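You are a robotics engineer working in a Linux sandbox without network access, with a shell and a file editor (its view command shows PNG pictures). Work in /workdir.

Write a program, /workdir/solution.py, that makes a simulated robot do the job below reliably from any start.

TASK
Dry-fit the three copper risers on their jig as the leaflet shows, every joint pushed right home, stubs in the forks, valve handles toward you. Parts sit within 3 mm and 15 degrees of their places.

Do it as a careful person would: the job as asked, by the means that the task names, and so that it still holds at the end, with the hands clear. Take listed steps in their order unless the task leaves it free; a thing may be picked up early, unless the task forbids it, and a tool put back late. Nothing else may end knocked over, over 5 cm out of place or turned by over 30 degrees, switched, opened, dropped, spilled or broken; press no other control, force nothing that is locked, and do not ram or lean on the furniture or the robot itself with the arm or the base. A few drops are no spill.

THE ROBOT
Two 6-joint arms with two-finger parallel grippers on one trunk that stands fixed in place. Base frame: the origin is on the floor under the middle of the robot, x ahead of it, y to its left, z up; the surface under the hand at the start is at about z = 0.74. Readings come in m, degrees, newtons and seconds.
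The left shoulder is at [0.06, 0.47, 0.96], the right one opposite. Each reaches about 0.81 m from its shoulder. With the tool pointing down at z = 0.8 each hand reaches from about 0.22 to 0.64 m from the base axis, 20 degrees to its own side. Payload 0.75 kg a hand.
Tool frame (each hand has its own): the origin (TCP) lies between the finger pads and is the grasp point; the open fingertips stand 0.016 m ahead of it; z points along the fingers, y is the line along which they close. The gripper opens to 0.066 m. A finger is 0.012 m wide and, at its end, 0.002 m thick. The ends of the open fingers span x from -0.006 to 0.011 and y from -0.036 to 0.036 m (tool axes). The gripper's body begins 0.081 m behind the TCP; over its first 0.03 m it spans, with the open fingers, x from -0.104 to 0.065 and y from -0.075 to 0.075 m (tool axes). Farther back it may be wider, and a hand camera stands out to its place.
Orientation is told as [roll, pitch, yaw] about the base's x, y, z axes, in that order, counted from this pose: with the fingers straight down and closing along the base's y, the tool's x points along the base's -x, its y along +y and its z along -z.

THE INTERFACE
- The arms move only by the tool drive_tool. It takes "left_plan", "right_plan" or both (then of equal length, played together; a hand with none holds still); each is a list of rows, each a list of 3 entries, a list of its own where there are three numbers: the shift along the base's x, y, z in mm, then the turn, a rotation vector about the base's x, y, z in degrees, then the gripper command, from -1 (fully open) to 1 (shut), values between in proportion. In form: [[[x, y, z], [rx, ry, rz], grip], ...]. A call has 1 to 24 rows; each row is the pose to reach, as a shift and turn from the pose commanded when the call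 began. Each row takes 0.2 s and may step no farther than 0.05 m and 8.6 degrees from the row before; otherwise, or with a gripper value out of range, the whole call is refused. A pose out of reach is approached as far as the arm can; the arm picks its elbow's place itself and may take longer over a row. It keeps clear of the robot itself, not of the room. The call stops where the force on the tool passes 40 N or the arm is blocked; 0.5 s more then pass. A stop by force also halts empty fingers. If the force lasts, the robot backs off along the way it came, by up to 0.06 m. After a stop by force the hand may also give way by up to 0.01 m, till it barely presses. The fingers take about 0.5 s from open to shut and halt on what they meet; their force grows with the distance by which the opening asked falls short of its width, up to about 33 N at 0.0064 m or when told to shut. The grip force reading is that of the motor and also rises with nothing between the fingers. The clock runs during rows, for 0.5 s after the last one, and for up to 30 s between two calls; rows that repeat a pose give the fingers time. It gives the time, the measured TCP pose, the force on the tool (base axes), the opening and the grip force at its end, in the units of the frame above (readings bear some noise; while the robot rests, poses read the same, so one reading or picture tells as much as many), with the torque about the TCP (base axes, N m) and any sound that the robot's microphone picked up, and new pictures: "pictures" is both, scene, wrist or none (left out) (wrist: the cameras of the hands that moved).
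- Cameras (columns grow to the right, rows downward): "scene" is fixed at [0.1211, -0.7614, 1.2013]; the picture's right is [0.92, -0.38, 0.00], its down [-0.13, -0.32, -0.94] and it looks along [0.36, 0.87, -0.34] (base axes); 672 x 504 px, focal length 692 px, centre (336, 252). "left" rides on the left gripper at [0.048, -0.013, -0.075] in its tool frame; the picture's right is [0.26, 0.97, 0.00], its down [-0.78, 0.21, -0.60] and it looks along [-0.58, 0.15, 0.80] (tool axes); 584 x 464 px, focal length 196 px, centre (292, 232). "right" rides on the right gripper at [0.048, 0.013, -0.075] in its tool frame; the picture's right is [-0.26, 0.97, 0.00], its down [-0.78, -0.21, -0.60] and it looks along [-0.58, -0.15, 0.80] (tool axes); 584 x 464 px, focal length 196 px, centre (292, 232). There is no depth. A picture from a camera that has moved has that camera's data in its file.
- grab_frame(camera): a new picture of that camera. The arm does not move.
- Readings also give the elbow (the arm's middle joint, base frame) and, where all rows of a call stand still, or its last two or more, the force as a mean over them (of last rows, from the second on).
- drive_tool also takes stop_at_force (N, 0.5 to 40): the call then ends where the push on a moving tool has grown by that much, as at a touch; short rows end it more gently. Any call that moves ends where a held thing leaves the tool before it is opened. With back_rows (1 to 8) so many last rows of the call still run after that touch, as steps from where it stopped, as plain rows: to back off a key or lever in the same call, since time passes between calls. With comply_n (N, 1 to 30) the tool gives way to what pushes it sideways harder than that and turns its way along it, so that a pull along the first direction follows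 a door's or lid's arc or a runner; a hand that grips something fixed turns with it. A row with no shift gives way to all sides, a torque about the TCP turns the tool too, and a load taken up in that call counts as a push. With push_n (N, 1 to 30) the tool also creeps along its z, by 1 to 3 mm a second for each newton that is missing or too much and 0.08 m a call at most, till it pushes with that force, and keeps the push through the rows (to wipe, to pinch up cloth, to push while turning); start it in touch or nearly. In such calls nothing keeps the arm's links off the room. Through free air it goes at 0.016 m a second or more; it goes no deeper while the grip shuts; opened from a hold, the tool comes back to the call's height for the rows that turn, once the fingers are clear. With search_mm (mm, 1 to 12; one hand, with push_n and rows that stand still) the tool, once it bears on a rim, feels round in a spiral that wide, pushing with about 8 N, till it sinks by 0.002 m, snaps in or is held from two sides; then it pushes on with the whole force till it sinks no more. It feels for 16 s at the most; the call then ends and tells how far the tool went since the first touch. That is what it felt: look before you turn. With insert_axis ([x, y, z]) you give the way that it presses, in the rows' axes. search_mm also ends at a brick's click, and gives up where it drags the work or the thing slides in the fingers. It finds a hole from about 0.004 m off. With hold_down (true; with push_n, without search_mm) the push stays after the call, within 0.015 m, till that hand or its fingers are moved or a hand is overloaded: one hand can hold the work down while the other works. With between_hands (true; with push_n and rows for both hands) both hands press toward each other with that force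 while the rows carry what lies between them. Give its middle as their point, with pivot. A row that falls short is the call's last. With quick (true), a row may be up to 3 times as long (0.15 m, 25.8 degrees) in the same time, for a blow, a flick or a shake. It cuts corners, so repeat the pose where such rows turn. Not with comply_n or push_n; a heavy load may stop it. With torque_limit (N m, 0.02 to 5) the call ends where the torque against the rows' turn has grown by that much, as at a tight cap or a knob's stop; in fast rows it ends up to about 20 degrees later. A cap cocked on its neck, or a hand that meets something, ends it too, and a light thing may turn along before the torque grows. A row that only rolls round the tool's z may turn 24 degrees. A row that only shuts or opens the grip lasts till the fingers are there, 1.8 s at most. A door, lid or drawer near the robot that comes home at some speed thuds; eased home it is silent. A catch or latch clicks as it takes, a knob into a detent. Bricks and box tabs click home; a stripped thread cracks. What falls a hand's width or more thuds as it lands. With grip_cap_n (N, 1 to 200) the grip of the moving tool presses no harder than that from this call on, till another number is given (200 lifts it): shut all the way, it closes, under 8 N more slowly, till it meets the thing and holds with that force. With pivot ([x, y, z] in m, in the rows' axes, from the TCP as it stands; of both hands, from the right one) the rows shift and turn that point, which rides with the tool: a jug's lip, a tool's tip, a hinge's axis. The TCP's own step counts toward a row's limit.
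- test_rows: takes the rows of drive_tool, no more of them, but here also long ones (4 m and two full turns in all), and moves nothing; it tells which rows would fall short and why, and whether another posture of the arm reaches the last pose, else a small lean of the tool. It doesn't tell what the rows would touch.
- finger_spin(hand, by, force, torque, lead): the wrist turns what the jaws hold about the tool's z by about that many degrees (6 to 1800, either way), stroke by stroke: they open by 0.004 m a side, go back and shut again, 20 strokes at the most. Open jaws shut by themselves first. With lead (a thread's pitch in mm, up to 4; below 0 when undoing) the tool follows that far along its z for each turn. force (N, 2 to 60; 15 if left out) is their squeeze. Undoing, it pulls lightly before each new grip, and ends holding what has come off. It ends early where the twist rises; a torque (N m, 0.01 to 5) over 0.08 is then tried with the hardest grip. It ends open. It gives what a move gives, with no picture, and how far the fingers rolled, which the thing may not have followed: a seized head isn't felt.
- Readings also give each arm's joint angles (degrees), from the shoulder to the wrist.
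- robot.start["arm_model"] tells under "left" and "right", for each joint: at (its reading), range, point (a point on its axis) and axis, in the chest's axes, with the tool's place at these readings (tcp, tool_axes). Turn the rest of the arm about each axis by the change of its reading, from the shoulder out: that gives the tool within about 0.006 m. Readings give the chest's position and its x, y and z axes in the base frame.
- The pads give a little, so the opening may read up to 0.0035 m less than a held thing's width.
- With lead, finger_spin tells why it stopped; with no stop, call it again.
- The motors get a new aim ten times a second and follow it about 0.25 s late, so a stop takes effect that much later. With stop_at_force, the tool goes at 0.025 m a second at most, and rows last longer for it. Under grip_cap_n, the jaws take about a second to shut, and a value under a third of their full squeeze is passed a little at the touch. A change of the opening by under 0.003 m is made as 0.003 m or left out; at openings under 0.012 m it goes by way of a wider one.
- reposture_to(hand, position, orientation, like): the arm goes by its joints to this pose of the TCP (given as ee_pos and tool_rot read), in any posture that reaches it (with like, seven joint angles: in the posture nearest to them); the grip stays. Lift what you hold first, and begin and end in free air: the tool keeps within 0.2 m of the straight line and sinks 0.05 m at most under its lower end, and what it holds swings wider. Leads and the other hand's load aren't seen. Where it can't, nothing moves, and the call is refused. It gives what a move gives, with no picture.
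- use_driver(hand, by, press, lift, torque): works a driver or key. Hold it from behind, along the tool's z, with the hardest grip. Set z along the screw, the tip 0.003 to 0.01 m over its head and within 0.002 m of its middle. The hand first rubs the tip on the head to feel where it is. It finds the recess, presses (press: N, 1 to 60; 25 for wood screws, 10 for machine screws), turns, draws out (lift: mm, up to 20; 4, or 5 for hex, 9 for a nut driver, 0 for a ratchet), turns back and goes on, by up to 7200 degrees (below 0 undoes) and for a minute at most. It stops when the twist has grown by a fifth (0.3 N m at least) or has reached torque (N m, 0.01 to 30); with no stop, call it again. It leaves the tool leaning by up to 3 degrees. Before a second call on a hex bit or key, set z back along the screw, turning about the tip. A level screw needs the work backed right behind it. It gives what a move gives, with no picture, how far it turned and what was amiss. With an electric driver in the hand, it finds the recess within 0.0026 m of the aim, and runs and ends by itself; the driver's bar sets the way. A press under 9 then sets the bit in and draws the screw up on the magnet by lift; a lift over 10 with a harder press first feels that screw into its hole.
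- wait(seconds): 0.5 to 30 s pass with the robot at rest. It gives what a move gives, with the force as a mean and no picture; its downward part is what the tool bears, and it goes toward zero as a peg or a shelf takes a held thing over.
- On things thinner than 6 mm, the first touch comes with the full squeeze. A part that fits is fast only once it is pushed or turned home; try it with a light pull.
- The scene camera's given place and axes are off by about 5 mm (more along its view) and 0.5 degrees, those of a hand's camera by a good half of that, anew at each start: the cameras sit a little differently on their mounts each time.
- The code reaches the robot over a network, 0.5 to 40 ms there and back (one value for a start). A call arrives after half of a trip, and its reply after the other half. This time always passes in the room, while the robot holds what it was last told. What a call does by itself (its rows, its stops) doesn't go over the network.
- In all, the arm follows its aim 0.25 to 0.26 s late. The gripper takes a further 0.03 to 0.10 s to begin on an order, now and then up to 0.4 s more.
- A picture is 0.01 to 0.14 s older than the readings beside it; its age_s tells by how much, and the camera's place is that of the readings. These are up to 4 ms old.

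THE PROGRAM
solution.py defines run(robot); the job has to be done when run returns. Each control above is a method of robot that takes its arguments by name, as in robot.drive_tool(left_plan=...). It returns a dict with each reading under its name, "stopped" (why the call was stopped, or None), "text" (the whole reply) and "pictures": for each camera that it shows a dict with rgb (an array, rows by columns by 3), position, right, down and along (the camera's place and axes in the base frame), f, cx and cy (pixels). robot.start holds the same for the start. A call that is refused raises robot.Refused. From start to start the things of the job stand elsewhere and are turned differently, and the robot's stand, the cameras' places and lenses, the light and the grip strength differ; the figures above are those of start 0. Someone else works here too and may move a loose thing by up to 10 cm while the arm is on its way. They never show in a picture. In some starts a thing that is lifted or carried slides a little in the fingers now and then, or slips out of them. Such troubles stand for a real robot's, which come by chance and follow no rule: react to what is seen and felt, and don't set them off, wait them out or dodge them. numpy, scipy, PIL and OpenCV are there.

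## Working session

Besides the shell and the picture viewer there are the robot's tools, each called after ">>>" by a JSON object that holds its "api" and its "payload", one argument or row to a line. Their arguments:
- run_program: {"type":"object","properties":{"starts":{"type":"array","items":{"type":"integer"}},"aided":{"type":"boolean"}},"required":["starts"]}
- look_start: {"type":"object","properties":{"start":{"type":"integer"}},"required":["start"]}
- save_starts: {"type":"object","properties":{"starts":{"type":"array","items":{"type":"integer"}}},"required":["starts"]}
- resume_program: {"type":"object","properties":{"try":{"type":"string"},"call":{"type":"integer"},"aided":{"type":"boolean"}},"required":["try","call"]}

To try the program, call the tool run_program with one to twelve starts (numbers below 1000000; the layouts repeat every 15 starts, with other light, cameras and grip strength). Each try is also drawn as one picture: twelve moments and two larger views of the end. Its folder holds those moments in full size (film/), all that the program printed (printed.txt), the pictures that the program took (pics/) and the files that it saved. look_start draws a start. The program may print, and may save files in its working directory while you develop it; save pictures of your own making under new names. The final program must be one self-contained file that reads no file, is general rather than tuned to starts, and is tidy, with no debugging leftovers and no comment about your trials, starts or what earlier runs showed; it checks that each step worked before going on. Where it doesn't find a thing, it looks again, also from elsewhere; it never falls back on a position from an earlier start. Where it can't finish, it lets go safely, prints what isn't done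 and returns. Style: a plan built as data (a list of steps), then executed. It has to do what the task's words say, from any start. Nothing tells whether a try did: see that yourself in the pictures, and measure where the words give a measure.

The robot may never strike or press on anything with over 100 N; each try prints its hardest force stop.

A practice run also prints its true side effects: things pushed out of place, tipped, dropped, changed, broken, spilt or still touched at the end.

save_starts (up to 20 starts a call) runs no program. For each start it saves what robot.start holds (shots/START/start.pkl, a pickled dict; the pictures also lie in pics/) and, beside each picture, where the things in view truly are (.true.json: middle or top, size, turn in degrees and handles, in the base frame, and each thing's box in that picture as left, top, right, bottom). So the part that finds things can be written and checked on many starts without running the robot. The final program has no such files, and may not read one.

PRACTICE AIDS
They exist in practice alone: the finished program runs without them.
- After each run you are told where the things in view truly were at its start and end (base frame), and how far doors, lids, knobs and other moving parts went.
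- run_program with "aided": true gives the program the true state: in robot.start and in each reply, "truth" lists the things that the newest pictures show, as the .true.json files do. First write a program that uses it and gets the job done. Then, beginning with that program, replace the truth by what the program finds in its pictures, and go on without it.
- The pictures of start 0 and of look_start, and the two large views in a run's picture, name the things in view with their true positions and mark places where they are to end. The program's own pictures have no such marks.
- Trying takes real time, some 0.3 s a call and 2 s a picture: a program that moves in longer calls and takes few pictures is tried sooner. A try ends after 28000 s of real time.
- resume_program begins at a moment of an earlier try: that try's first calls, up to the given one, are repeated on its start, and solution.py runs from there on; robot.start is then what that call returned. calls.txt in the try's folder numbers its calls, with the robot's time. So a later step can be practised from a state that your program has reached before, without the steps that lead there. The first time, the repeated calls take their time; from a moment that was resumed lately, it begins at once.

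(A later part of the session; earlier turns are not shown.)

```bash
cd /workdir; ls; wc -l src/*.py
```

```text
build.py
dev
pics
runs
shots
solution.py
src
start0
tmp
  145 src/a_base.py
  355 src/b_shapes.py
  223 src/c_arms.py
  151 src/d_vision.py
  214 src/e_survey.py
  179 src/f_plan.py
  246 src/g_job.py
  242 src/h_work.py
 1755 total
```

```bash
cd /workdir; cat src/a_base.py src/b_shapes.py
```

```text
"""Dry-fits the three copper risers on their jig.

Both hands first photograph the bench. The pictures calibrate the arms and give the places of the jig, the
leaflet and the parts. Then the steps in PLAN are done in turn: one hand brings a part to its joint, the other
hand's camera measures part and joint, and the part is eased in, pushed home and checked in new pictures.

Lengths are in metres and angles in radians, except in the tables of shapes (mm) and where a name says degrees.
"""
import itertools
from collections import Counter, namedtuple
from functools import cached_property

import cv2
import numpy as np
from scipy.linalg import block_diag
from scipy.sparse.csgraph import dijkstra
from scipy.spatial import ConvexHull
from scipy.spatial.transform import Rotation

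MM, DEG = 1e-3, np.pi / 180
X, Y, Z = np.eye(3)
RNG = np.random.default_rng(0)


class Trouble(Exception):
    """A step did not work out."""


# ---------------------------------------------------------------- frames

def norm(v):
    return np.linalg.norm(v, axis=-1)


def unit(v):
    return v / np.maximum(norm(v), 1e-12)[..., None]


def turn(axis, angle):
    """Rotation matrices about a coordinate axis (0, 1 or 2)."""
    c, s = np.cos(angle), np.sin(angle)
    i, j = (axis + 1) % 3, (axis + 2) % 3
    R = np.zeros(np.shape(angle) + (3, 3))
    R[..., axis, axis], R[..., i, i], R[..., j, j], R[..., j, i], R[..., i, j] = 1, c, c, s, -s
    return R


def from_rotvec(w):
    return Rotation.from_rotvec(w).as_matrix()


def to_rotvec(R):
    return Rotation.from_matrix(R).as_rotvec()


def frame(R=np.eye(3), p=(0, 0, 0)):
    T = np.zeros(np.broadcast_shapes(np.shape(R)[:-2], np.shape(p)[:-1]) + (4, 4))
    T[..., :3, :3], T[..., :3, 3], T[..., 3, 3] = R, p, 1
    return T


def shift(p):
    return frame(p=p)


def inv(T):
    R = np.swapaxes(T[..., :3, :3], -1, -2)
    return frame(R, -(R @ T[..., :3, 3:])[..., 0])


def apply(T, points):
    return np.asarray(points) @ T[:3, :3].T + T[:3, 3]


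def placed(T, points):
    """Points carried by frames, one frame to each point."""
    return (T[..., :3, :3] @ np.asarray(points)[..., None])[..., 0] + T[..., :3, 3]


def twisted(T, x):
    """T shifted by x[:3] and turned about its own origin by x[3:]."""
    return frame(from_rotvec(x[3:]) @ T[:3, :3], T[:3, 3] + x[:3])


def twist_between(A, B):
    return np.r_[B[:3, 3] - A[:3, 3], to_rotvec(B[:3, :3] @ A[:3, :3].T)]


def angle_between(a, b):
    return np.arccos(np.clip((unit(a) * unit(b)).sum(-1), -1, 1))


def swing(a, b):
    """The least rotation that takes direction a to direction b."""
    return from_rotvec(unit(np.cross(a, b)) * angle_between(a, b)[..., None])


def grid(*axes):
    return [a.ravel() for a in np.meshgrid(*axes, indexing="ij")]


def leaning(azimuth, tilt, roll):
    """Tool axes that lean from straight down toward an azimuth. Roll 0 has the camera under the fingers."""
    return turn(2, azimuth) @ turn(1, -tilt) @ np.diag([-1.0, 1, -1]) @ turn(2, roll)


# ---------------------------------------------------------------- arm kinematics

UPPER, FORE, HAND, CRANK = np.hypot(0.3, 0.06), 0.3, 0.1997, np.arctan2(0.06, 0.3)
TOOL_AXES = turn(1, np.pi / 2)
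LOWEST = np.radians([-120, -80, 20, -171, 12, -171])
HIGHEST = np.radians([120, 69.5, 165, 171, 120, 171])


def chain(shoulder, q):
    """Tool frame, and a point and the direction of each joint's axis."""
    q = np.moveaxis(q, -1, 0)
    waist = turn(2, q[0])
    elbow = shoulder + (waist @ turn(1, q[1] + CRANK))[..., 2] * UPPER
    fore = waist @ turn(1, q[1] + q[2] - np.pi / 2) @ turn(0, q[3])
    wrist = elbow + fore[..., 0] * FORE
    hand = fore @ turn(1, q[4]) @ turn(0, q[5])
    base = shoulder + 0 * elbow
    points = np.stack([base, base, elbow, wrist, wrist, wrist], -2)
    axes = np.stack([waist[..., 2], waist[..., 1], waist[..., 1], fore[..., 0], fore[..., 1], hand[..., 0]], -2)
    return frame(hand @ TOOL_AXES, wrist + hand[..., 0] * HAND), points, axes


def inverse(shoulder, T):
    """Joint angles for tool frames, with the wrist bent the positive way; NaN out of reach."""
    w = T[..., :3, 3] - T[..., :3, 2] * HAND - shoulder
    cosine = (norm(w) ** 2 - UPPER ** 2 - FORE ** 2) / (2 * UPPER * FORE)
    bend = np.arccos(np.where(np.abs(cosine) < 1, cosine, np.nan))
    waist = np.arctan2(w[..., 1], w[..., 0])
    lift = np.arctan2(norm(w[..., :2]), w[..., 2]) - np.arctan2(FORE * np.sin(bend), UPPER + FORE * cosine)
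    M = turn(1, np.pi / 2 - lift - bend) @ turn(2, -waist) @ T[..., :3, :3] @ TOOL_AXES.T
    return np.stack([waist, lift - CRANK, bend + CRANK, np.arctan2(M[..., 1, 0], -M[..., 2, 0]),
                     np.arccos(M[..., 0, 0].clip(-1, 1)), np.arctan2(M[..., 0, 1], M[..., 0, 2])], -1)


def strain(q):
    """How awkward postures are: 0 well inside the joints' ranges, infinite outside."""
    room = np.nan_to_num(np.minimum(q - LOWEST, HIGHEST - q), nan=-1) / DEG
    cost = (np.clip(1 - room / [20, 15, 30, 15, 15, 15], 0, 1) ** 2).sum(-1)
    return np.where(room.min(-1) > 0, cost, np.inf)


# ---------------------------------------------------------------- solids
# A solid tells its distance from points, whether it hides them, its surface, and its outline as seen from an eye.

class Rod:
    """A cylinder from a to b. `lines` names its visible edges: s sides, a and b rims, A and B bores."""

    def __init__(self, a, b, diameter, lines="sab", bore=0):
        self.a, self.b, self.lines = np.array(a) * MM, np.array(b) * MM, lines
        self.radius, self.bore, self.length = diameter * MM / 2, bore * MM / 2, norm(self.b - self.a)
        self.axis = unit(self.b - self.a)
        self.across = np.linalg.svd(self.axis[None])[2][1:]
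        self.corners = np.vstack([end + self.radius * self.ring(1, 0.4) for end in (self.a, self.b)])

    def ring(self, radius, step):
        t = np.linspace(0, 2 * np.pi, max(8, int(2 * np.pi * radius / step)), endpoint=False)
        return np.c_[np.cos(t), np.sin(t)] @ self.across

    def surface(self, step):
        ring = self.ring(self.radius, step)
        return np.vstack([c + self.radius * ring for c in np.linspace(self.a, self.b, int(self.length / step) + 2)]
                         + [c + self.radius / 2 * ring[::2] for c in (self.a, self.b)])

    def distance(self, points):
        d = points - self.a
        along = d @ self.axis
        side = np.sqrt(np.maximum(np.einsum("ij,ij->i", d, d) - along ** 2, 0)) - self.radius
        end = np.abs(along - self.length / 2) - self.length / 2
        return np.minimum(np.maximum(side, end), 0) + np.sqrt(np.maximum(side, 0) ** 2 + np.maximum(end, 0) ** 2)

    def hides(self, points, eye, grow):
        o, d = points - self.a, eye - points
        o_along, d_along = o @ self.axis, d @ self.axis + 1e-12
        o, d = o - o_along[..., None] * self.axis, d - d_along[..., None] * self.axis
        a, b, c = (d * d).sum(-1) + 1e-15, (o * d).sum(-1), (o * o).sum(-1) - (self.radius + grow) ** 2
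        root = np.sqrt(np.maximum(b * b - a * c, 0))
        t0, t1 = (-grow - o_along) / d_along, (self.length + grow - o_along) / d_along
        enter = np.maximum((-b - root) / a, np.minimum(t0, t1))
        leave = np.minimum((-b + root) / a, np.maximum(t0, t1))
        return np.maximum(enter, 0) < np.minimum(leave, 1)

    def outline(self, eye, step):
        """Pairs of points on the edges and the edges' directions there."""
        toward = eye - self.a - (eye - self.a) @ self.axis * self.axis
        if "s" in self.lines and norm(toward) > 1.2 * self.radius:
            c, toward = self.radius / norm(toward), unit(toward)
            n = max(2, int(self.length / step))
            spine = self.a + np.outer((np.arange(n) + 0.5) / n, self.b - self.a)
            for sign in (1, -1):
                out = c * toward + sign * np.sqrt(1 - c * c) * np.cross(self.axis, toward)
                yield spine + self.radius * out, np.tile(self.axis, (n, 1))
        for key in self.lines.replace("s", ""):
            radius = self.radius if key.islower() else self.bore
            ring = self.ring(radius, step)
            yield (self.a if key in "aA" else self.b) + radius * ring, np.cross(self.axis, ring)


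class Hull:
    """The convex hull of some corners. It shows its sharp edges and its silhouette."""

    def __init__(self, corners, lines=True, sharp=40 * DEG):
        self.corners, self.lines = np.array(corners, float) * MM, lines
        hull = ConvexHull(self.corners)
        self.planes, self.faces = np.unique(hull.equations.round(7), axis=0), self.corners[hull.simplices]
        folds = [(np.delete(hull.simplices[i], k), (i, j)) for i, others in enumerate(hull.neighbors)
                 for k, j in enumerate(others) if i < j and hull.equations[i, :3] @ hull.equations[j, :3] < 0.999]
        ends, sides = np.moveaxis(folds, 1, 0)
        self.edges, self.sides = self.corners[ends], hull.equations[sides]
        self.sharp = angle_between(self.sides[:, 0, :3], self.sides[:, 1, :3]) > sharp

    def surface(self, step):
        u, v = grid(*[np.linspace(0, 1, int(2 * np.ptp(self.corners, axis=0).max() / step) + 2)] * 2)
        points = np.vstack([self.corners] + [np.linspace(a, b, 60) for a, b in self.edges]
                           + [np.c_[u, v, 1 - u - v][u + v <= 1] @ face for face in self.faces])
        return points[np.unique((points / step).round(), axis=0, return_index=True)[1]]

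    def distance(self, points):
        return (self.planes[:, :3] @ points.T + self.planes[:, 3:]).max(0)

    def hides(self, points, eye, grow):
        height = points @ self.planes[:, :3].T + self.planes[:, 3] - grow
        slope = (eye - points) @ self.planes[:, :3].T + 1e-12
        t = -height / slope
        return np.where(slope < 0, t, 0).max(-1).clip(0) < np.where(slope > 0, t, 1).min(-1).clip(max=1)

    def outline(self, eye, step):
        for a, b in self.edges[self.sharp | ((self.sides @ np.r_[eye, 1]).prod(1) < 0)] if self.lines else ():
            n = round(norm(b - a) / step)
            if n:
                yield a + np.outer((np.arange(n) + 0.5) / n, b - a), np.tile(unit(b - a), (n, 1))


def box(xs, ys, zs, lines=True):
    return Hull(list(itertools.product(xs, ys, zs)), lines)


def upright(z0, z1, diameter, lines="sab", bore=0):
    return Rod((0, 0, z0), (0, 0, z1), diameter, lines, bore)


def lathe(profile, sides=16):
    """A smooth solid through rings given as (height, diameter)."""
    return Hull([turn(2, 2 * np.pi * i / sides) @ (0, d / 2, z) for z, d in profile for i in range(sides)], sharp=55 * DEG)


class Shape:
    """A union of solids. When it moves, points `step` mm apart stand for it and keep `pad` mm of extra room."""

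    def __init__(self, *solids, step=4, pad=0):
        self.solids, self.step, self.pad = solids, step * MM, pad * MM
        corners = np.vstack([s.corners for s in solids])
        self.middle, self.half = (corners.min(0) + corners.max(0)) / 2, np.ptp(corners, axis=0) / 2

    @cached_property
    def skin(self):
        points = np.vstack([s.surface(self.step) for s in self.solids])
        return points[self.distance(points) > -0.5 * MM]

    @cached_property
    def bunches(self):
        bunches = [self.skin]
        while len(bunches[0]) > 20:
            bunches = [half for b in bunches for half in np.array_split(b[b[:, np.ptp(b, axis=0).argmax()].argsort()], 2)]
        return np.array([np.resize(b, (20, 3)) for b in bunches])

    def distance(self, points):
        return np.min([s.distance(points) for s in self.solids], axis=0)

    def hides(self, T, points, eye, grow):
        back = inv(T)
        points, eye = apply(back, points), apply(back, eye)
        near = norm(np.cross(self.middle - eye, unit(points - eye))) < norm(self.half) + 3 * MM
        if near.any():
            eye = np.broadcast_to(eye, points.shape)[near]
            near[near] = np.any([s.hides(points[near], eye, grow) for s in self.solids], axis=0)
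        return near

    def outline(self, T, eye, step):
        eye = apply(inv(T), eye)
        points, directions = zip(*[line for s in self.solids for line in s.outline(eye, step)])
        return apply(T, np.vstack(points)), np.vstack(directions) @ T[:3, :3].T


class Thing:
    """A shape at a place."""

    def __init__(self, name, shape, T):
        self.name, self.shape, self.T = name, shape, T

    @property
    def middle(self):
        return apply(self.T, self.shape.middle)


def clearance(movers, things, enough):
    """How far, up to `enough`, shapes stay from the things. `movers` pairs each shape with its frames."""
    frames = np.stack([T for _, T in movers], 1)
    owner = np.repeat(np.arange(len(movers)), [len(shape.bunches) for shape, _ in movers])
    bunches, pads = np.vstack([shape.bunches for shape, _ in movers]), np.array([s.pad for s, _ in movers])[owner]
    radii = norm(bunches - bunches.mean(1, keepdims=True)).max(1) + pads
    centres = np.hstack([shape.bunches.mean(1) @ np.swapaxes(T[:, :3, :3], 1, 2) + T[:, None, :3, 3] for shape, T in movers])
    room = np.full(len(frames), enough)
    for thing in things if len(frames) else ():
        back, shape = inv(thing.T), thing.shape
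        local = apply(back, centres.reshape(-1, 3)).reshape(centres.shape)
        x, y, z = np.moveaxis(np.abs(local - shape.middle) - shape.half, -1, 0)
        i, k = np.nonzero((np.maximum(np.maximum(x, y), z) - radii < room[:, None]) & (room[:, None] > -5 * MM))
        if len(i):
            close = shape.distance(local[i, k]) - radii[k] < room[i]
            i, k = i[close], k[close]
            T = back @ frames[i, owner[k]]
            points = bunches[k] @ np.swapaxes(T[:, :3, :3], 1, 2) + T[:, None, :3, 3]
            np.minimum.at(room, i, shape.distance(points.reshape(-1, 3)).reshape(-1, 20).min(1) - pads[k])
    return room


def overlap(part, things, depth):
    points = apply(part.T, np.vstack([part.shape.skin] + [solid.corners.mean(0) for solid in part.shape.solids]))
    return any(thing.shape.distance(apply(inv(thing.T), points)).min() < -depth for thing in things
               if norm(thing.middle - part.middle) < norm(thing.shape.half) + norm(part.shape.half))


def hidden(points, eye, things, grow=0):
    return np.any([t.shape.hides(t.T, points, eye, grow) for t in things] + [np.zeros(points.shape[:-1], bool)], axis=0)


# ---------------------------------------------------------------- the gripper (tool frame, mm)

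FINGERS = [Shape(Hull([(x * k, sign * y, z) for k in (1, -1) for x, ys, z in (
    (5.3, (0.8, 3), 16), (28, (6.6, 27), -50), (20, (8, 27), -76)) for y in ys])) for sign in (1, -1)]
PALM = Shape(box((-25, 25), (-75, 75), (-100, -76)), box((25, 65), (-28, 28), (-105, -68)),
             box((-110, -25), (-22, 22), (-140, -85)), box((-35, 35), (-40, 40), (-235, -100)), step=11, pad=4)
FOREARM = Shape(Rod((0, 0, 0), (-300, 0, 0), 70), step=22, pad=10)
OPEN = 0.066
EYE, GAZE = np.array([48, 0, -75]) * MM, np.array([-0.59, 0, 0.81])


def hand(T, opening):
    """The gripper's shapes with their frames."""
    return [(PALM, T)] + [(finger, T @ shift(np.multiply.outer(opening, side * Y / 2)))
                          for finger, side in zip(FINGERS, (1, -1))]


def fingers(opening):
    return [Thing("finger", shape, T) for shape, T in hand(np.eye(4), opening)[1:]]


def lowest(T, opening):
    """The height of the gripper's lowest corner."""
    palm, finger = np.vstack([s.corners for s in PALM.solids]), np.vstack([f.solids[0].corners for f in FINGERS])
    return T[:, 2, 3] + np.minimum((palm @ T[:, 2, :3].T).min(0) - 2 * PALM.pad,
                                   (finger @ T[:, 2, :3].T).min(0) - np.abs(T[:, 2, 1]) * opening / 2)


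# ---------------------------------------------------------------- the kit (mm)

SOCKET, PIPE, BORE, SLEEVE = 12.7, 15.9, 14.0, 17.3
RISERS = {"hot": 80, "cold": 0, "return": -80}
COLLAR, BOARD, LEG = 22, 18, 28.5


class Kind(Shape):
    """A kind of part. Its origin is the middle of the end that goes on first, and it goes on along its -z.

    `holds` are the places to take it by (middle, axis, width, degrees between grasps round the axis),
    `flip` turns it into its own likeness, and `rests` are the ways it stands or lies on the bench.
    """

    def __init__(self, solids, holds, rests, flip=None, round=True):
        super().__init__(*solids)
        self.holds, self.round = holds, round
        self.likenesses = np.array([np.eye(4)] + ([] if flip is None else [flip]))
        self.rests = [frame(R, -(R @ self.middle) * (1, 1, 0) - Z * (self.skin @ R[2]).min()) for R in rests]

    def spins_freely(self, T):
        """Whether turning the part about the vertical changes nothing."""
        return self.round and abs(T[2, 2]) > 0.9

    @cached_property
    def grasps(self):
        """The ways to hold the part with no other touch: tool frame, width held, and the middle of the hold."""
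        rows = []
        for middle, axis, diameter, step in self.holds:
            spin, lean, depth = grid(np.arange(0, 360, 360 if self.round else step), np.arange(-170, 181, 10), (2, 8, 12))
            R = swing(Z, axis) @ turn(2, spin * DEG) @ leaning(0, lean * DEG, 0)
            rows += [(T, diameter * MM, middle * MM) for T in frame(R, (middle - R[:, :, 2] * depth[:, None]) * MM)]
        grasps = np.rec.array(rows, dtype=[("tool", float, (4, 4)), ("width", float), ("middle", float, 3)])
        for back, wider, need in ((0, 0, -0.3), (0, 10, 2), (15, 10, 2), (30, 10, 2)):
            movers = hand(grasps.tool @ shift(-back * MM * Z), grasps.width + wider * MM)
            grasps = grasps[clearance(movers, [Thing("", self, np.eye(4))], 3 * MM) > need * MM]
        return grasps

    @cached_property
    def carrying(self):
        """What each grasp costs for carrying: a shallow hold, a hold far from the middle."""
        grasps = self.grasps
        return (norm(grasps.middle - grasps.tool[:, :3, 3]) / (14 * MM)) ** 2 + norm(grasps.middle - self.middle) / (60 * MM)

    @cached_property
    def joining(self):
        """What each grasp costs at a joint: also a long lever, and a poor view of the joint from the hand's camera."""
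        grasps = self.grasps
        eyes = placed(grasps.tool, EYE)
        toward = unit(eyes * (1, 1, 0) + 1e-6)
        probes = np.stack([(10 * np.cos(a) * toward + 10 * np.sin(a) * np.cross(Z, toward) + z * Z) * MM
                           for a in (-1.3, 0, 1.3) for z in (3, -5)], 1)
        local = placed(inv(grasps.tool)[:, None], probes)
        unseen = (hidden(local, EYE, fingers(np.median(grasps.width)), 2 * MM) | (angle_between(local - EYE, GAZE) > 47 * DEG)
                  | self.hides(np.eye(4), probes, eyes[:, None], -1.5 * MM))
        return (self.carrying + norm(grasps.middle) / (18 * MM) + 4 * grasps.tool[:, 2, 1] ** 2
                + 4 * unseen.mean(1) + 3 * unit(eyes)[:, 2] ** 4)


STANDING, LYING, FLAT = np.eye(3), turn(1, np.pi / 2), turn(0, np.pi / 2)


def on_axis(heights, diameter):
    return [(z * Z, Z, diameter, 15) for z in heights]


def end_for_end(length):
    return frame(turn(0, np.pi), length * MM * Z)


def tube(length, rests):
    return Kind([upright(0, length, PIPE, "sabAB", BORE)], on_axis(np.arange(length - 6, 10, -7), PIPE),
                rests, end_for_end(length))


def tee():
    return Kind([upright(0, SOCKET, SLEEVE, "saA", 16), upright(SOCKET, 50 - SOCKET, 16.2, "s"),
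                 upright(50 - SOCKET, 50, SLEEVE, "sbB", 16), Rod((0, 0, 25), (SOCKET - 25, 0, 25), 16.2, "s"),
                 Rod((SOCKET - 25, 0, 25), (-25, 0, 25), SLEEVE, "sbB", 16)],
                on_axis((6, 44), SLEEVE) + [(np.array([-19, 0, 25]), X, SLEEVE, 15)], [FLAT, STANDING], end_for_end(50), False)


def elbow():
    t, r = np.linspace(0, np.pi / 2, 5), LEG - SOCKET
    bend = np.c_[r * np.cos(t) - r, 0 * t, SOCKET + r * np.sin(t)]
    return Kind([upright(0, SOCKET, SLEEVE, "saA", 16), Rod((-r, 0, LEG), (-LEG, 0, LEG), SLEEVE, "sbB", 16)]
                + [Rod(a, b, 16.2, "s") for a, b in zip(bend, bend[1:])],
                on_axis([7], SLEEVE) + [(np.array([7 - LEG, 0, LEG]), X, SLEEVE, 15)], [FLAT],
                frame(np.array([Z, -Y, X]), LEG * MM * (Z - X)), False)


def valve():
    wing = [(x, y, 24.5 + z) for y in (-3.2, 3.2) for x, z in (
        (-19, 0), (-23, 20), (-26, 21), (-32, 21), (-35, 18), (-23, -20), (-26, -21), (-32, -21), (-35, -18))]
    return Kind([upright(0, 13, 21.4, "sa"), upright(13, 27, 26, "sa"), lathe([(27, 29), (36, 29)], 6),
                 upright(36, 49, 21.4, "sbB", 16.5), box((-34.5, -16.5), (-7, 7), (17.3, 31.7)), Hull(wing, sharp=100 * DEG)],
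                on_axis((7, 43), 21.4) + on_axis([20], 26) + [(np.array([-29, 0, 38]), Z, 6.4, 180)],
                [STANDING, FLAT, FLAT.T], None, False)


def arrester():
    return Kind([upright(0, 22, PIPE, "sa"), lathe([(20.5, 15), (26, 26.2), (69, 26.2), (75, 23), (78.5, 15), (79.5, 6)], 20)],
                on_axis((33, 42, 51, 60, 66), 26), [STANDING, LYING])


def flange(y=0):
    return Rod((0, y, 0), (0, y, 4), 48, "b"), Rod((0, y, 4), (0, y, COLLAR), 22.3, "sbB", 16)


JIG = Shape(box((-80, 35), (-120, 120), (-BOARD, 0)),
            *[box((-50, -46), y + np.array(ys), zs) for y in RISERS.values()
              for ys, zs in (((-14, 14), (0, 79)), ((-14, -9), (79, 93)), ((9, 14), (79, 93)))])
FLANGE = Shape(*flange())
TOPS = {"flange": COLLAR + 1, "medium tube": 65, "long tube": 95, "short tube": 45, "tee": 50, "red valve": 49, "blue valve": 49}
BRANCHES = {"tee": 25, "elbow": LEG}
KINDS = {
    "medium tube": tube(65, [STANDING, LYING]), "long tube": tube(95, [LYING]),
    "short tube": tube(45, [STANDING, LYING]), "tee": tee(), "elbow": elbow(),
    "cap": Kind([upright(0, 14.5, SLEEVE)], on_axis((8, 11), SLEEVE), [STANDING, LYING]),
    "red valve": valve(), "blue valve": valve(), "arrester": arrester(),
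}


def outlet(base, part):
    """Where a part sits when it is home, in the frame of the one that takes it (both by name)."""
    if part == "long tube":
        return frame(turn(1, -np.pi / 2), np.array([SOCKET - BRANCHES[base], 0, BRANCHES[base]]) * MM)
    return shift((TOPS[base] - SOCKET) * MM * Z)


# What stands fixed round the jig, in the jig's frame: the bench, the tube rack and cradle, and the next stations.
BENCH_HEIGHT = 0.74
BENCH = Shape(box((-312, 500), (-900, 900), (-60, -BOARD), False))
RACK = Shape(box((-155, 32), (152, 239), (-BOARD, 10)))
RACK_HOLES = shift(np.array([(x, y, -12.5) for x in (-137, -89, -41, 7) for y in (172, 218)]) * MM)
CRADLE = Shape(box((-125, 13), (-218, -160), (-BOARD, -12)))
NEIGHBOURS = [Shape(box(xs, ys, (-BOARD, top), False)) for xs, ys, top in (
    ((-136, -10), (304, 357), 78), ((-10, 50), (304, 357), 28), ((-58, 58), (400, 700), 150), ((-180, -128), (380, 700), 60),
    ((-258, -222), (332, 700), 10), ((-270, -148), (-362, -260), 14), ((-98, 18), (-340, -302), 40), ((-200, 60), (-700, -380), 110))]
PLINTH = Shape(box((-300, 205), (-700, 700), (0, 840), False))
```

```bash
cd /workdir; cat src/c_arms.py; cat solution.py
```

```text
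# ---------------------------------------------------------------- driving soft joints

STIFFNESS = np.array([95.0, 265, 300, 67, 120, 30])
FRICTION = np.radians([0.26, 0.09, 0.36, 0.08, 0.06, 0.27])
GEAR_LOSS = np.array([0, 0.53, 0, 0, 0, 0])
MOMENTS = (4.8, 2.7, 0.57)
NUDGE = np.radians([0, 0, 0, 0, 0, 2.0])
PARK = np.radians([0, -20, 100, 0, 80, 0])


class Arm:
    """One arm. `q` is where its joints truly stand, `aim` what the robot has been told, as it counts them."""

    def __init__(self, name, reading):
        self.name, self.sign = name, 1 if name == "right" else -1
        self.shoulder = np.array([0.06, -0.47 * self.sign, 0.96])
        self.offset, self.mount, self.excess = np.zeros((3, 6))
        self.opening, self.held, self.grip, self.grasp, self.bias = OPEN, None, None, None, np.eye(4)
        self.read(reading)
        self.aim = self.counted - self.sag(self.counted) + 0.4 * GEAR_LOSS * np.abs(self.sag(self.counted))
        picture = reading["pictures"][name]
        axes = Rotation.from_matrix(np.array([picture[key] for key in ("right", "down", "along")]).T).as_matrix()
        self.lens = inv(self.read_pose) @ frame(axes, picture["position"])

    def read(self, reading):
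        def get(key):
            return np.array(reading[f"{self.name}_{key}"], float)

        coarse = np.radians(get("joint angles"))[[0, 1, 3, 4, 5, 6]] * [self.sign, 1, 1, self.sign, 1, self.sign]
        R = Rotation.from_euler("xyz", get("tool_rot"), degrees=True).as_matrix() @ leaning(0, 0, 0)
        self.read_pose = frame(R, get("ee_pos"))
        self.counted = coarse
        J = self.jacobian(coarse) / np.array([0.1 * MM] * 3 + [0.04 * DEG] * 3)[:, None]
        miss = twist_between(self.pose(coarse), self.read_pose) / np.array([0.1 * MM] * 3 + [0.04 * DEG] * 3)
        self.counted = coarse + np.linalg.solve(J.T @ J + np.eye(6) / (0.04 * DEG) ** 2, J.T @ miss)
        self.width = float(get("width"))
        if self.held:
            self.held.T = self.pose() @ self.grip

    @property
    def q(self):
        return self.counted + self.offset

    def pose(self, q=None):
        return chain(self.shoulder, self.q if q is None else q)[0]

    def camera(self, q=None):
        return self.pose(q) @ twisted(self.lens, self.mount)

    def movers(self, q, opening, load=True):
        """The shapes of forearm, gripper and load, with their frames in the postures q."""
        T, points, axes = chain(self.shoulder, q)
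        along, across = axes[..., 3, :], axes[..., 4, :]
        forearm = frame(np.stack([along, across, np.cross(along, across)], -1), points[..., 3, :])
        return hand(T, opening) + [(FOREARM, forearm)] + ([(self.held.shape, T @ self.grip)] if load and self.held else [])

    def things(self, q=None):
        return [Thing(self.name, shape, T) for shape, T in self.movers(self.q if q is None else q, self.width, False)]

    def solve(self, T):
        return inverse(self.shoulder, T)

    def jacobian(self, q, point=(0, 0, 0)):
        T, points, axes = chain(self.shoulder, q)
        return np.vstack([np.cross(axes, apply(T, point) - points).T, axes.T])

    def sag(self, q):
        """How far the arm's weight bends each joint."""
        T, points, axes = chain(self.shoulder, q)
        links = (points[..., 2, :] - points[..., 1, :], points[..., 3, :] - points[..., 2, :], T[..., :3, 2])
        return sum(moment * (axes * np.cross(unit(link), -Z)[..., None, :]).sum(-1) * (np.arange(6) < joints)
                   for link, moment, joints in zip(links, MOMENTS, (2, 3, 6))) / STIFFNESS

    def friction(self, q):
        """How far each joint's aim has to lead it before it moves."""
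        return FRICTION + GEAR_LOSS * np.abs(self.sag(q))

    def line(self, T):
        """Postures along the straight line to the tool frame T."""
        A = self.pose()
        x = twist_between(A, T)
        n = int(max(norm(x[:3]) / (8 * MM), norm(x[3:]) / (4 * DEG))) + 1
        path = self.solve(np.array([twisted(A, x * (i + 1) / n) for i in range(n)]))
        if not np.abs(np.diff(np.vstack([self.q, path]), axis=0)).max() < 45 * DEG:
            raise Trouble(f"the {self.name} arm cannot follow a straight line there")
        return path

    def trim(self, start, T, point, axis, slack):
        """A posture close by that puts a point of the tool as T does. Stiff joints stay put where they can."""
        across = np.eye(3) - np.outer(axis, axis)
        W = block_diag(across / (0.25 * MM) + np.outer(axis, axis) / slack, np.eye(3) / DEG)
        options = []
        for moving in itertools.product((False, True), repeat=3):
            q, use = start.copy(), np.array(moving + (True,) * 3)
            for _ in range(3):
                A = self.pose(q)
                miss = W @ np.r_[apply(T, point) - apply(A, point), twist_between(A, T)[3:]]
                J = (W @ self.jacobian(q, point))[:, use]
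                damping = 1 / (8 * DEG) ** 2
                step = np.linalg.solve(J.T @ J + damping * np.eye(use.sum()), J.T @ miss + damping * (start - q)[use])
                q[use] += step
            options.append((((miss - J @ step) ** 2).sum() + np.dot(moving, (1, 1, 2.5)), q))
        return min(options, key=lambda option: option[0])[1]

    def paced(self, path, pace):
        """Postures along a path, one for each row, that ease in and out."""
        knots = np.vstack([self.q, path])
        count = (np.abs(np.diff(knots, axis=0)).max(1) / (2 * DEG)).astype(int) + 1
        fine = np.vstack([knots[:1]] + [np.linspace(a, b, n + 1)[1:] for a, b, n in zip(knots, knots[1:], count)])
        T = self.pose(fine)
        steps = np.max([norm(np.diff(T[:, :3, 3], axis=0)) / pace,
                        norm(to_rotvec(T[1:, :3, :3] @ np.swapaxes(T[:-1, :3, :3], 1, 2))) / min(7 * DEG, pace / 0.15),
                        np.abs(np.diff(fine, axis=0)).max(1) / (10 * DEG)], axis=0)
        s = np.r_[0, np.cumsum(steps + 1e-9)]
        n = int(s[-1] + min(s[-1], 1)) + 1
        speed = np.minimum(np.minimum(np.arange(1, n + 1) / 1.5, np.arange(n, 0, -1) / 2.5), 1)
        at = np.cumsum(speed) / speed.sum() * s[-1]
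        return np.stack([np.interp(at, s, column) for column in fine.T], 1)

    def schedule(self, path, pace, push=None):
        """Aims that make the joints follow a path against their friction, and then exert a push or come to ease."""
        rows, slow = self.paced(path, pace), pace < 20 * MM
        driven = np.abs(rows - self.q).max(0) > 0.02 * DEG
        self.excess *= np.exp(-np.abs(rows - self.q).max() / (30 * DEG))
        lead = self.aim + self.sag(self.counted) - self.counted
        ease, friction, aims = np.where(driven, -self.excess, lead), self.friction(rows[-1]), []
        if push is not None:
            ease = ease + self.jacobian(rows[-1], push[1])[:3].T @ push[0] / STIFFNESS

        def add(q, way, rate, until=np.inf):
            nonlocal lead
            while True:
                gap = ease + friction * way * driven - lead
                lead = lead + gap / max(1, np.abs(gap).max() / rate)
                aims.append(q - self.offset - self.sag(q - self.offset) + lead)
                if np.abs(gap).max() - rate <= until:
                    return

        way = np.sign(rows[0] - self.q)
        if slow and driven[1:3].any():
            add(self.q, way, 0.5 * DEG, 0.2 * DEG)
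        for before, q in zip([self.q, *rows], rows):
            way = np.where(np.abs(q - before) > 1e-5, np.sign(q - before), way)
            add(q, way, 0.8 * DEG)
        if driven[:3].any():
            add(rows[-1], way, 0.5 * DEG, 0)
        if push is None:
            for nudge in (1, -1, 0):
                add(rows[-1], 0, 0.35 * DEG)
                aims[-1] += slow * nudge * NUDGE
        return np.array(aims), driven

    def stir(self, q, point, axis, radii):
        """Changes of aim that circle a point of the tool round an axis, by the joints that move easily."""
        J, ease = self.jacobian(q, point), np.array([0.25, 0, 0, 1, 1, 1])
        A = np.vstack([np.linalg.svd(axis[None])[2][1:] @ J[:3], 0.3 * axis @ J[:3], 0.02 * J[3:]]) * ease
        phase = np.arange(len(radii)) + RNG.uniform(0, 2 * np.pi)
        circle = np.c_[np.cos(phase), np.sin(phase)] * np.array(radii)[:, None] * MM
        changes = ease * (np.linalg.solve(A.T @ A + 0.015 ** 2 * np.eye(6), A.T)[:, :2] @ circle.T).T
        return changes + (ease > 0) * np.clip(3 * np.diff(changes, axis=0, prepend=0), -FRICTION, FRICTION)


class Body:
    """Both arms, and the calls that move them."""

    def __init__(self, robot):
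        self.robot = robot
        self.left, self.right = self.arms = [Arm(name, robot.start) for name in ("left", "right")]

    def other(self, arm):
        return self.left if arm is self.right else self.right

    def play(self, aims):
        """Send rows of aims to the robot."""
        count = max(map(len, aims.values()))
        for first in range(0, count, 24):
            plans = {}
            for arm, rows in aims.items():
                rows = rows[np.minimum(np.arange(first, min(first + 24, count)), len(rows) - 1)]
                origin, arm.aim = arm.pose(arm.aim), rows[-1].copy()
                twists = [twist_between(origin, T) for T in arm.pose(rows)]
                plans[arm.name + "_plan"] = [[(x[:3] / MM).tolist(), (x[3:] / DEG).tolist(), 1 - 2 * arm.opening / OPEN]
                                             for x in twists]
            reply = self.robot.drive_tool(**plans)
            for arm in self.arms:
                arm.read(reply)
            stop = reply["stopped"] or next((key for key in reply if "out of reach" in key), None)
            if stop:
                for arm in aims:
                    arm.aim = arm.counted - (0 if "measured one" in stop else arm.sag(arm.counted))
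                raise Trouble(stop)

    def move(self, paths, pace=30 * MM, free=True):
        """Follow joint paths at `pace` per row. Moves through free air teach how far the joints overshoot their goals."""
        plans = {arm: arm.schedule(path, pace) for arm, path in paths.items()}
        self.play({arm: aims for arm, (aims, _) in plans.items()})
        for arm, path in paths.items() if free else ():
            arm.excess += 0.35 * plans[arm][1] * np.clip(arm.q - np.atleast_2d(path)[-1], -0.6 * DEG, 0.6 * DEG)

    def slide(self, arm, T, pace=12 * MM, free=True):
        self.move({arm: arm.line(T)}, pace, free)

    def settle(self, arm, T, point, axis, within, slack):
        """Trim the arm till a point of the tool is where T puts it, `within` across an axis and `slack` along it."""
        for _ in range(4):
            miss, askew = apply(T, point) - apply(arm.pose(), point), norm(twist_between(arm.pose(), T)[3:])
            if norm(np.cross(miss, axis)) < within and abs(miss @ axis) < slack and askew < 2.5 * DEG:
                return
            self.move({arm: arm.trim(arm.q, T, point, axis, slack)}, 4 * MM)

    def push(self, arm, T, axis, force, radii=()):
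        """Bring the held part's tip in line with T, move it there against an axis with a force, then stir it."""
        tip = arm.grip[:3, 3]
        lined = arm.trim(arm.q, shift((arm.held.T[:3, 3] - apply(T, tip)) @ axis * axis) @ T, tip, axis, 3 * MM)
        end = arm.trim(lined, T, tip, axis, 0.5 * MM)
        aims = arm.schedule([lined, end], 2.5 * MM, (-force * axis, tip))[0]
        self.play({arm: np.vstack([aims, aims[-1] + arm.stir(end, tip, axis, (*radii, 0))])})

    def set_jaws(self, arm, opening):
        arm.opening = opening
        self.play({arm: np.tile(arm.aim, (2, 1))})
import sys; sys.path.insert(0,'/workdir/dev')
from rig import *
def run(robot):
    s=Spy(robot); b=Body(s); arm=b.left
    try:
        b.move({a:PARK for a in b.arms})
        arm.held=Thing('t',KINDS['medium tube'],np.eye(4))
        for q,axis in (([-36,50,37,-21,48,-139],Z),([-27,50,52,-70,58,105],Z),([-36,42,70,40,50,0],Z),([-30,45,52,-40,58,20],-X)):
            q=np.radians(q); T=arm.pose(q); arm.grip=inv(T)@frame(swing(Z,axis),T[:3,3]-35*MM*axis); tip=arm.grip[:3,3]
            b.move({arm:q}); H=[];P=[]
            def err(T): d=(apply(arm.pose(),tip)-apply(T,tip))/MM; return d@swing(Z,axis)
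            for i in range(9):
                T1=shift(RNG.normal(size=3)*.5*MM)@T; n=s.n; c=s.last['clock']
                b.settle(arm,T1,tip,axis,.6*MM,2*MM); H.append([*err(T1),s.n-n,s.last['clock']-c]); c=s.last['clock']
                T2=shift(-7*MM*axis)@T1; b.push(arm,T2,axis,.5); P.append([*err(T2),s.last['clock']-c])
            s.say(q/DEG,'\n',np.c_[H,P].round(1))
    finally: s.close()
```

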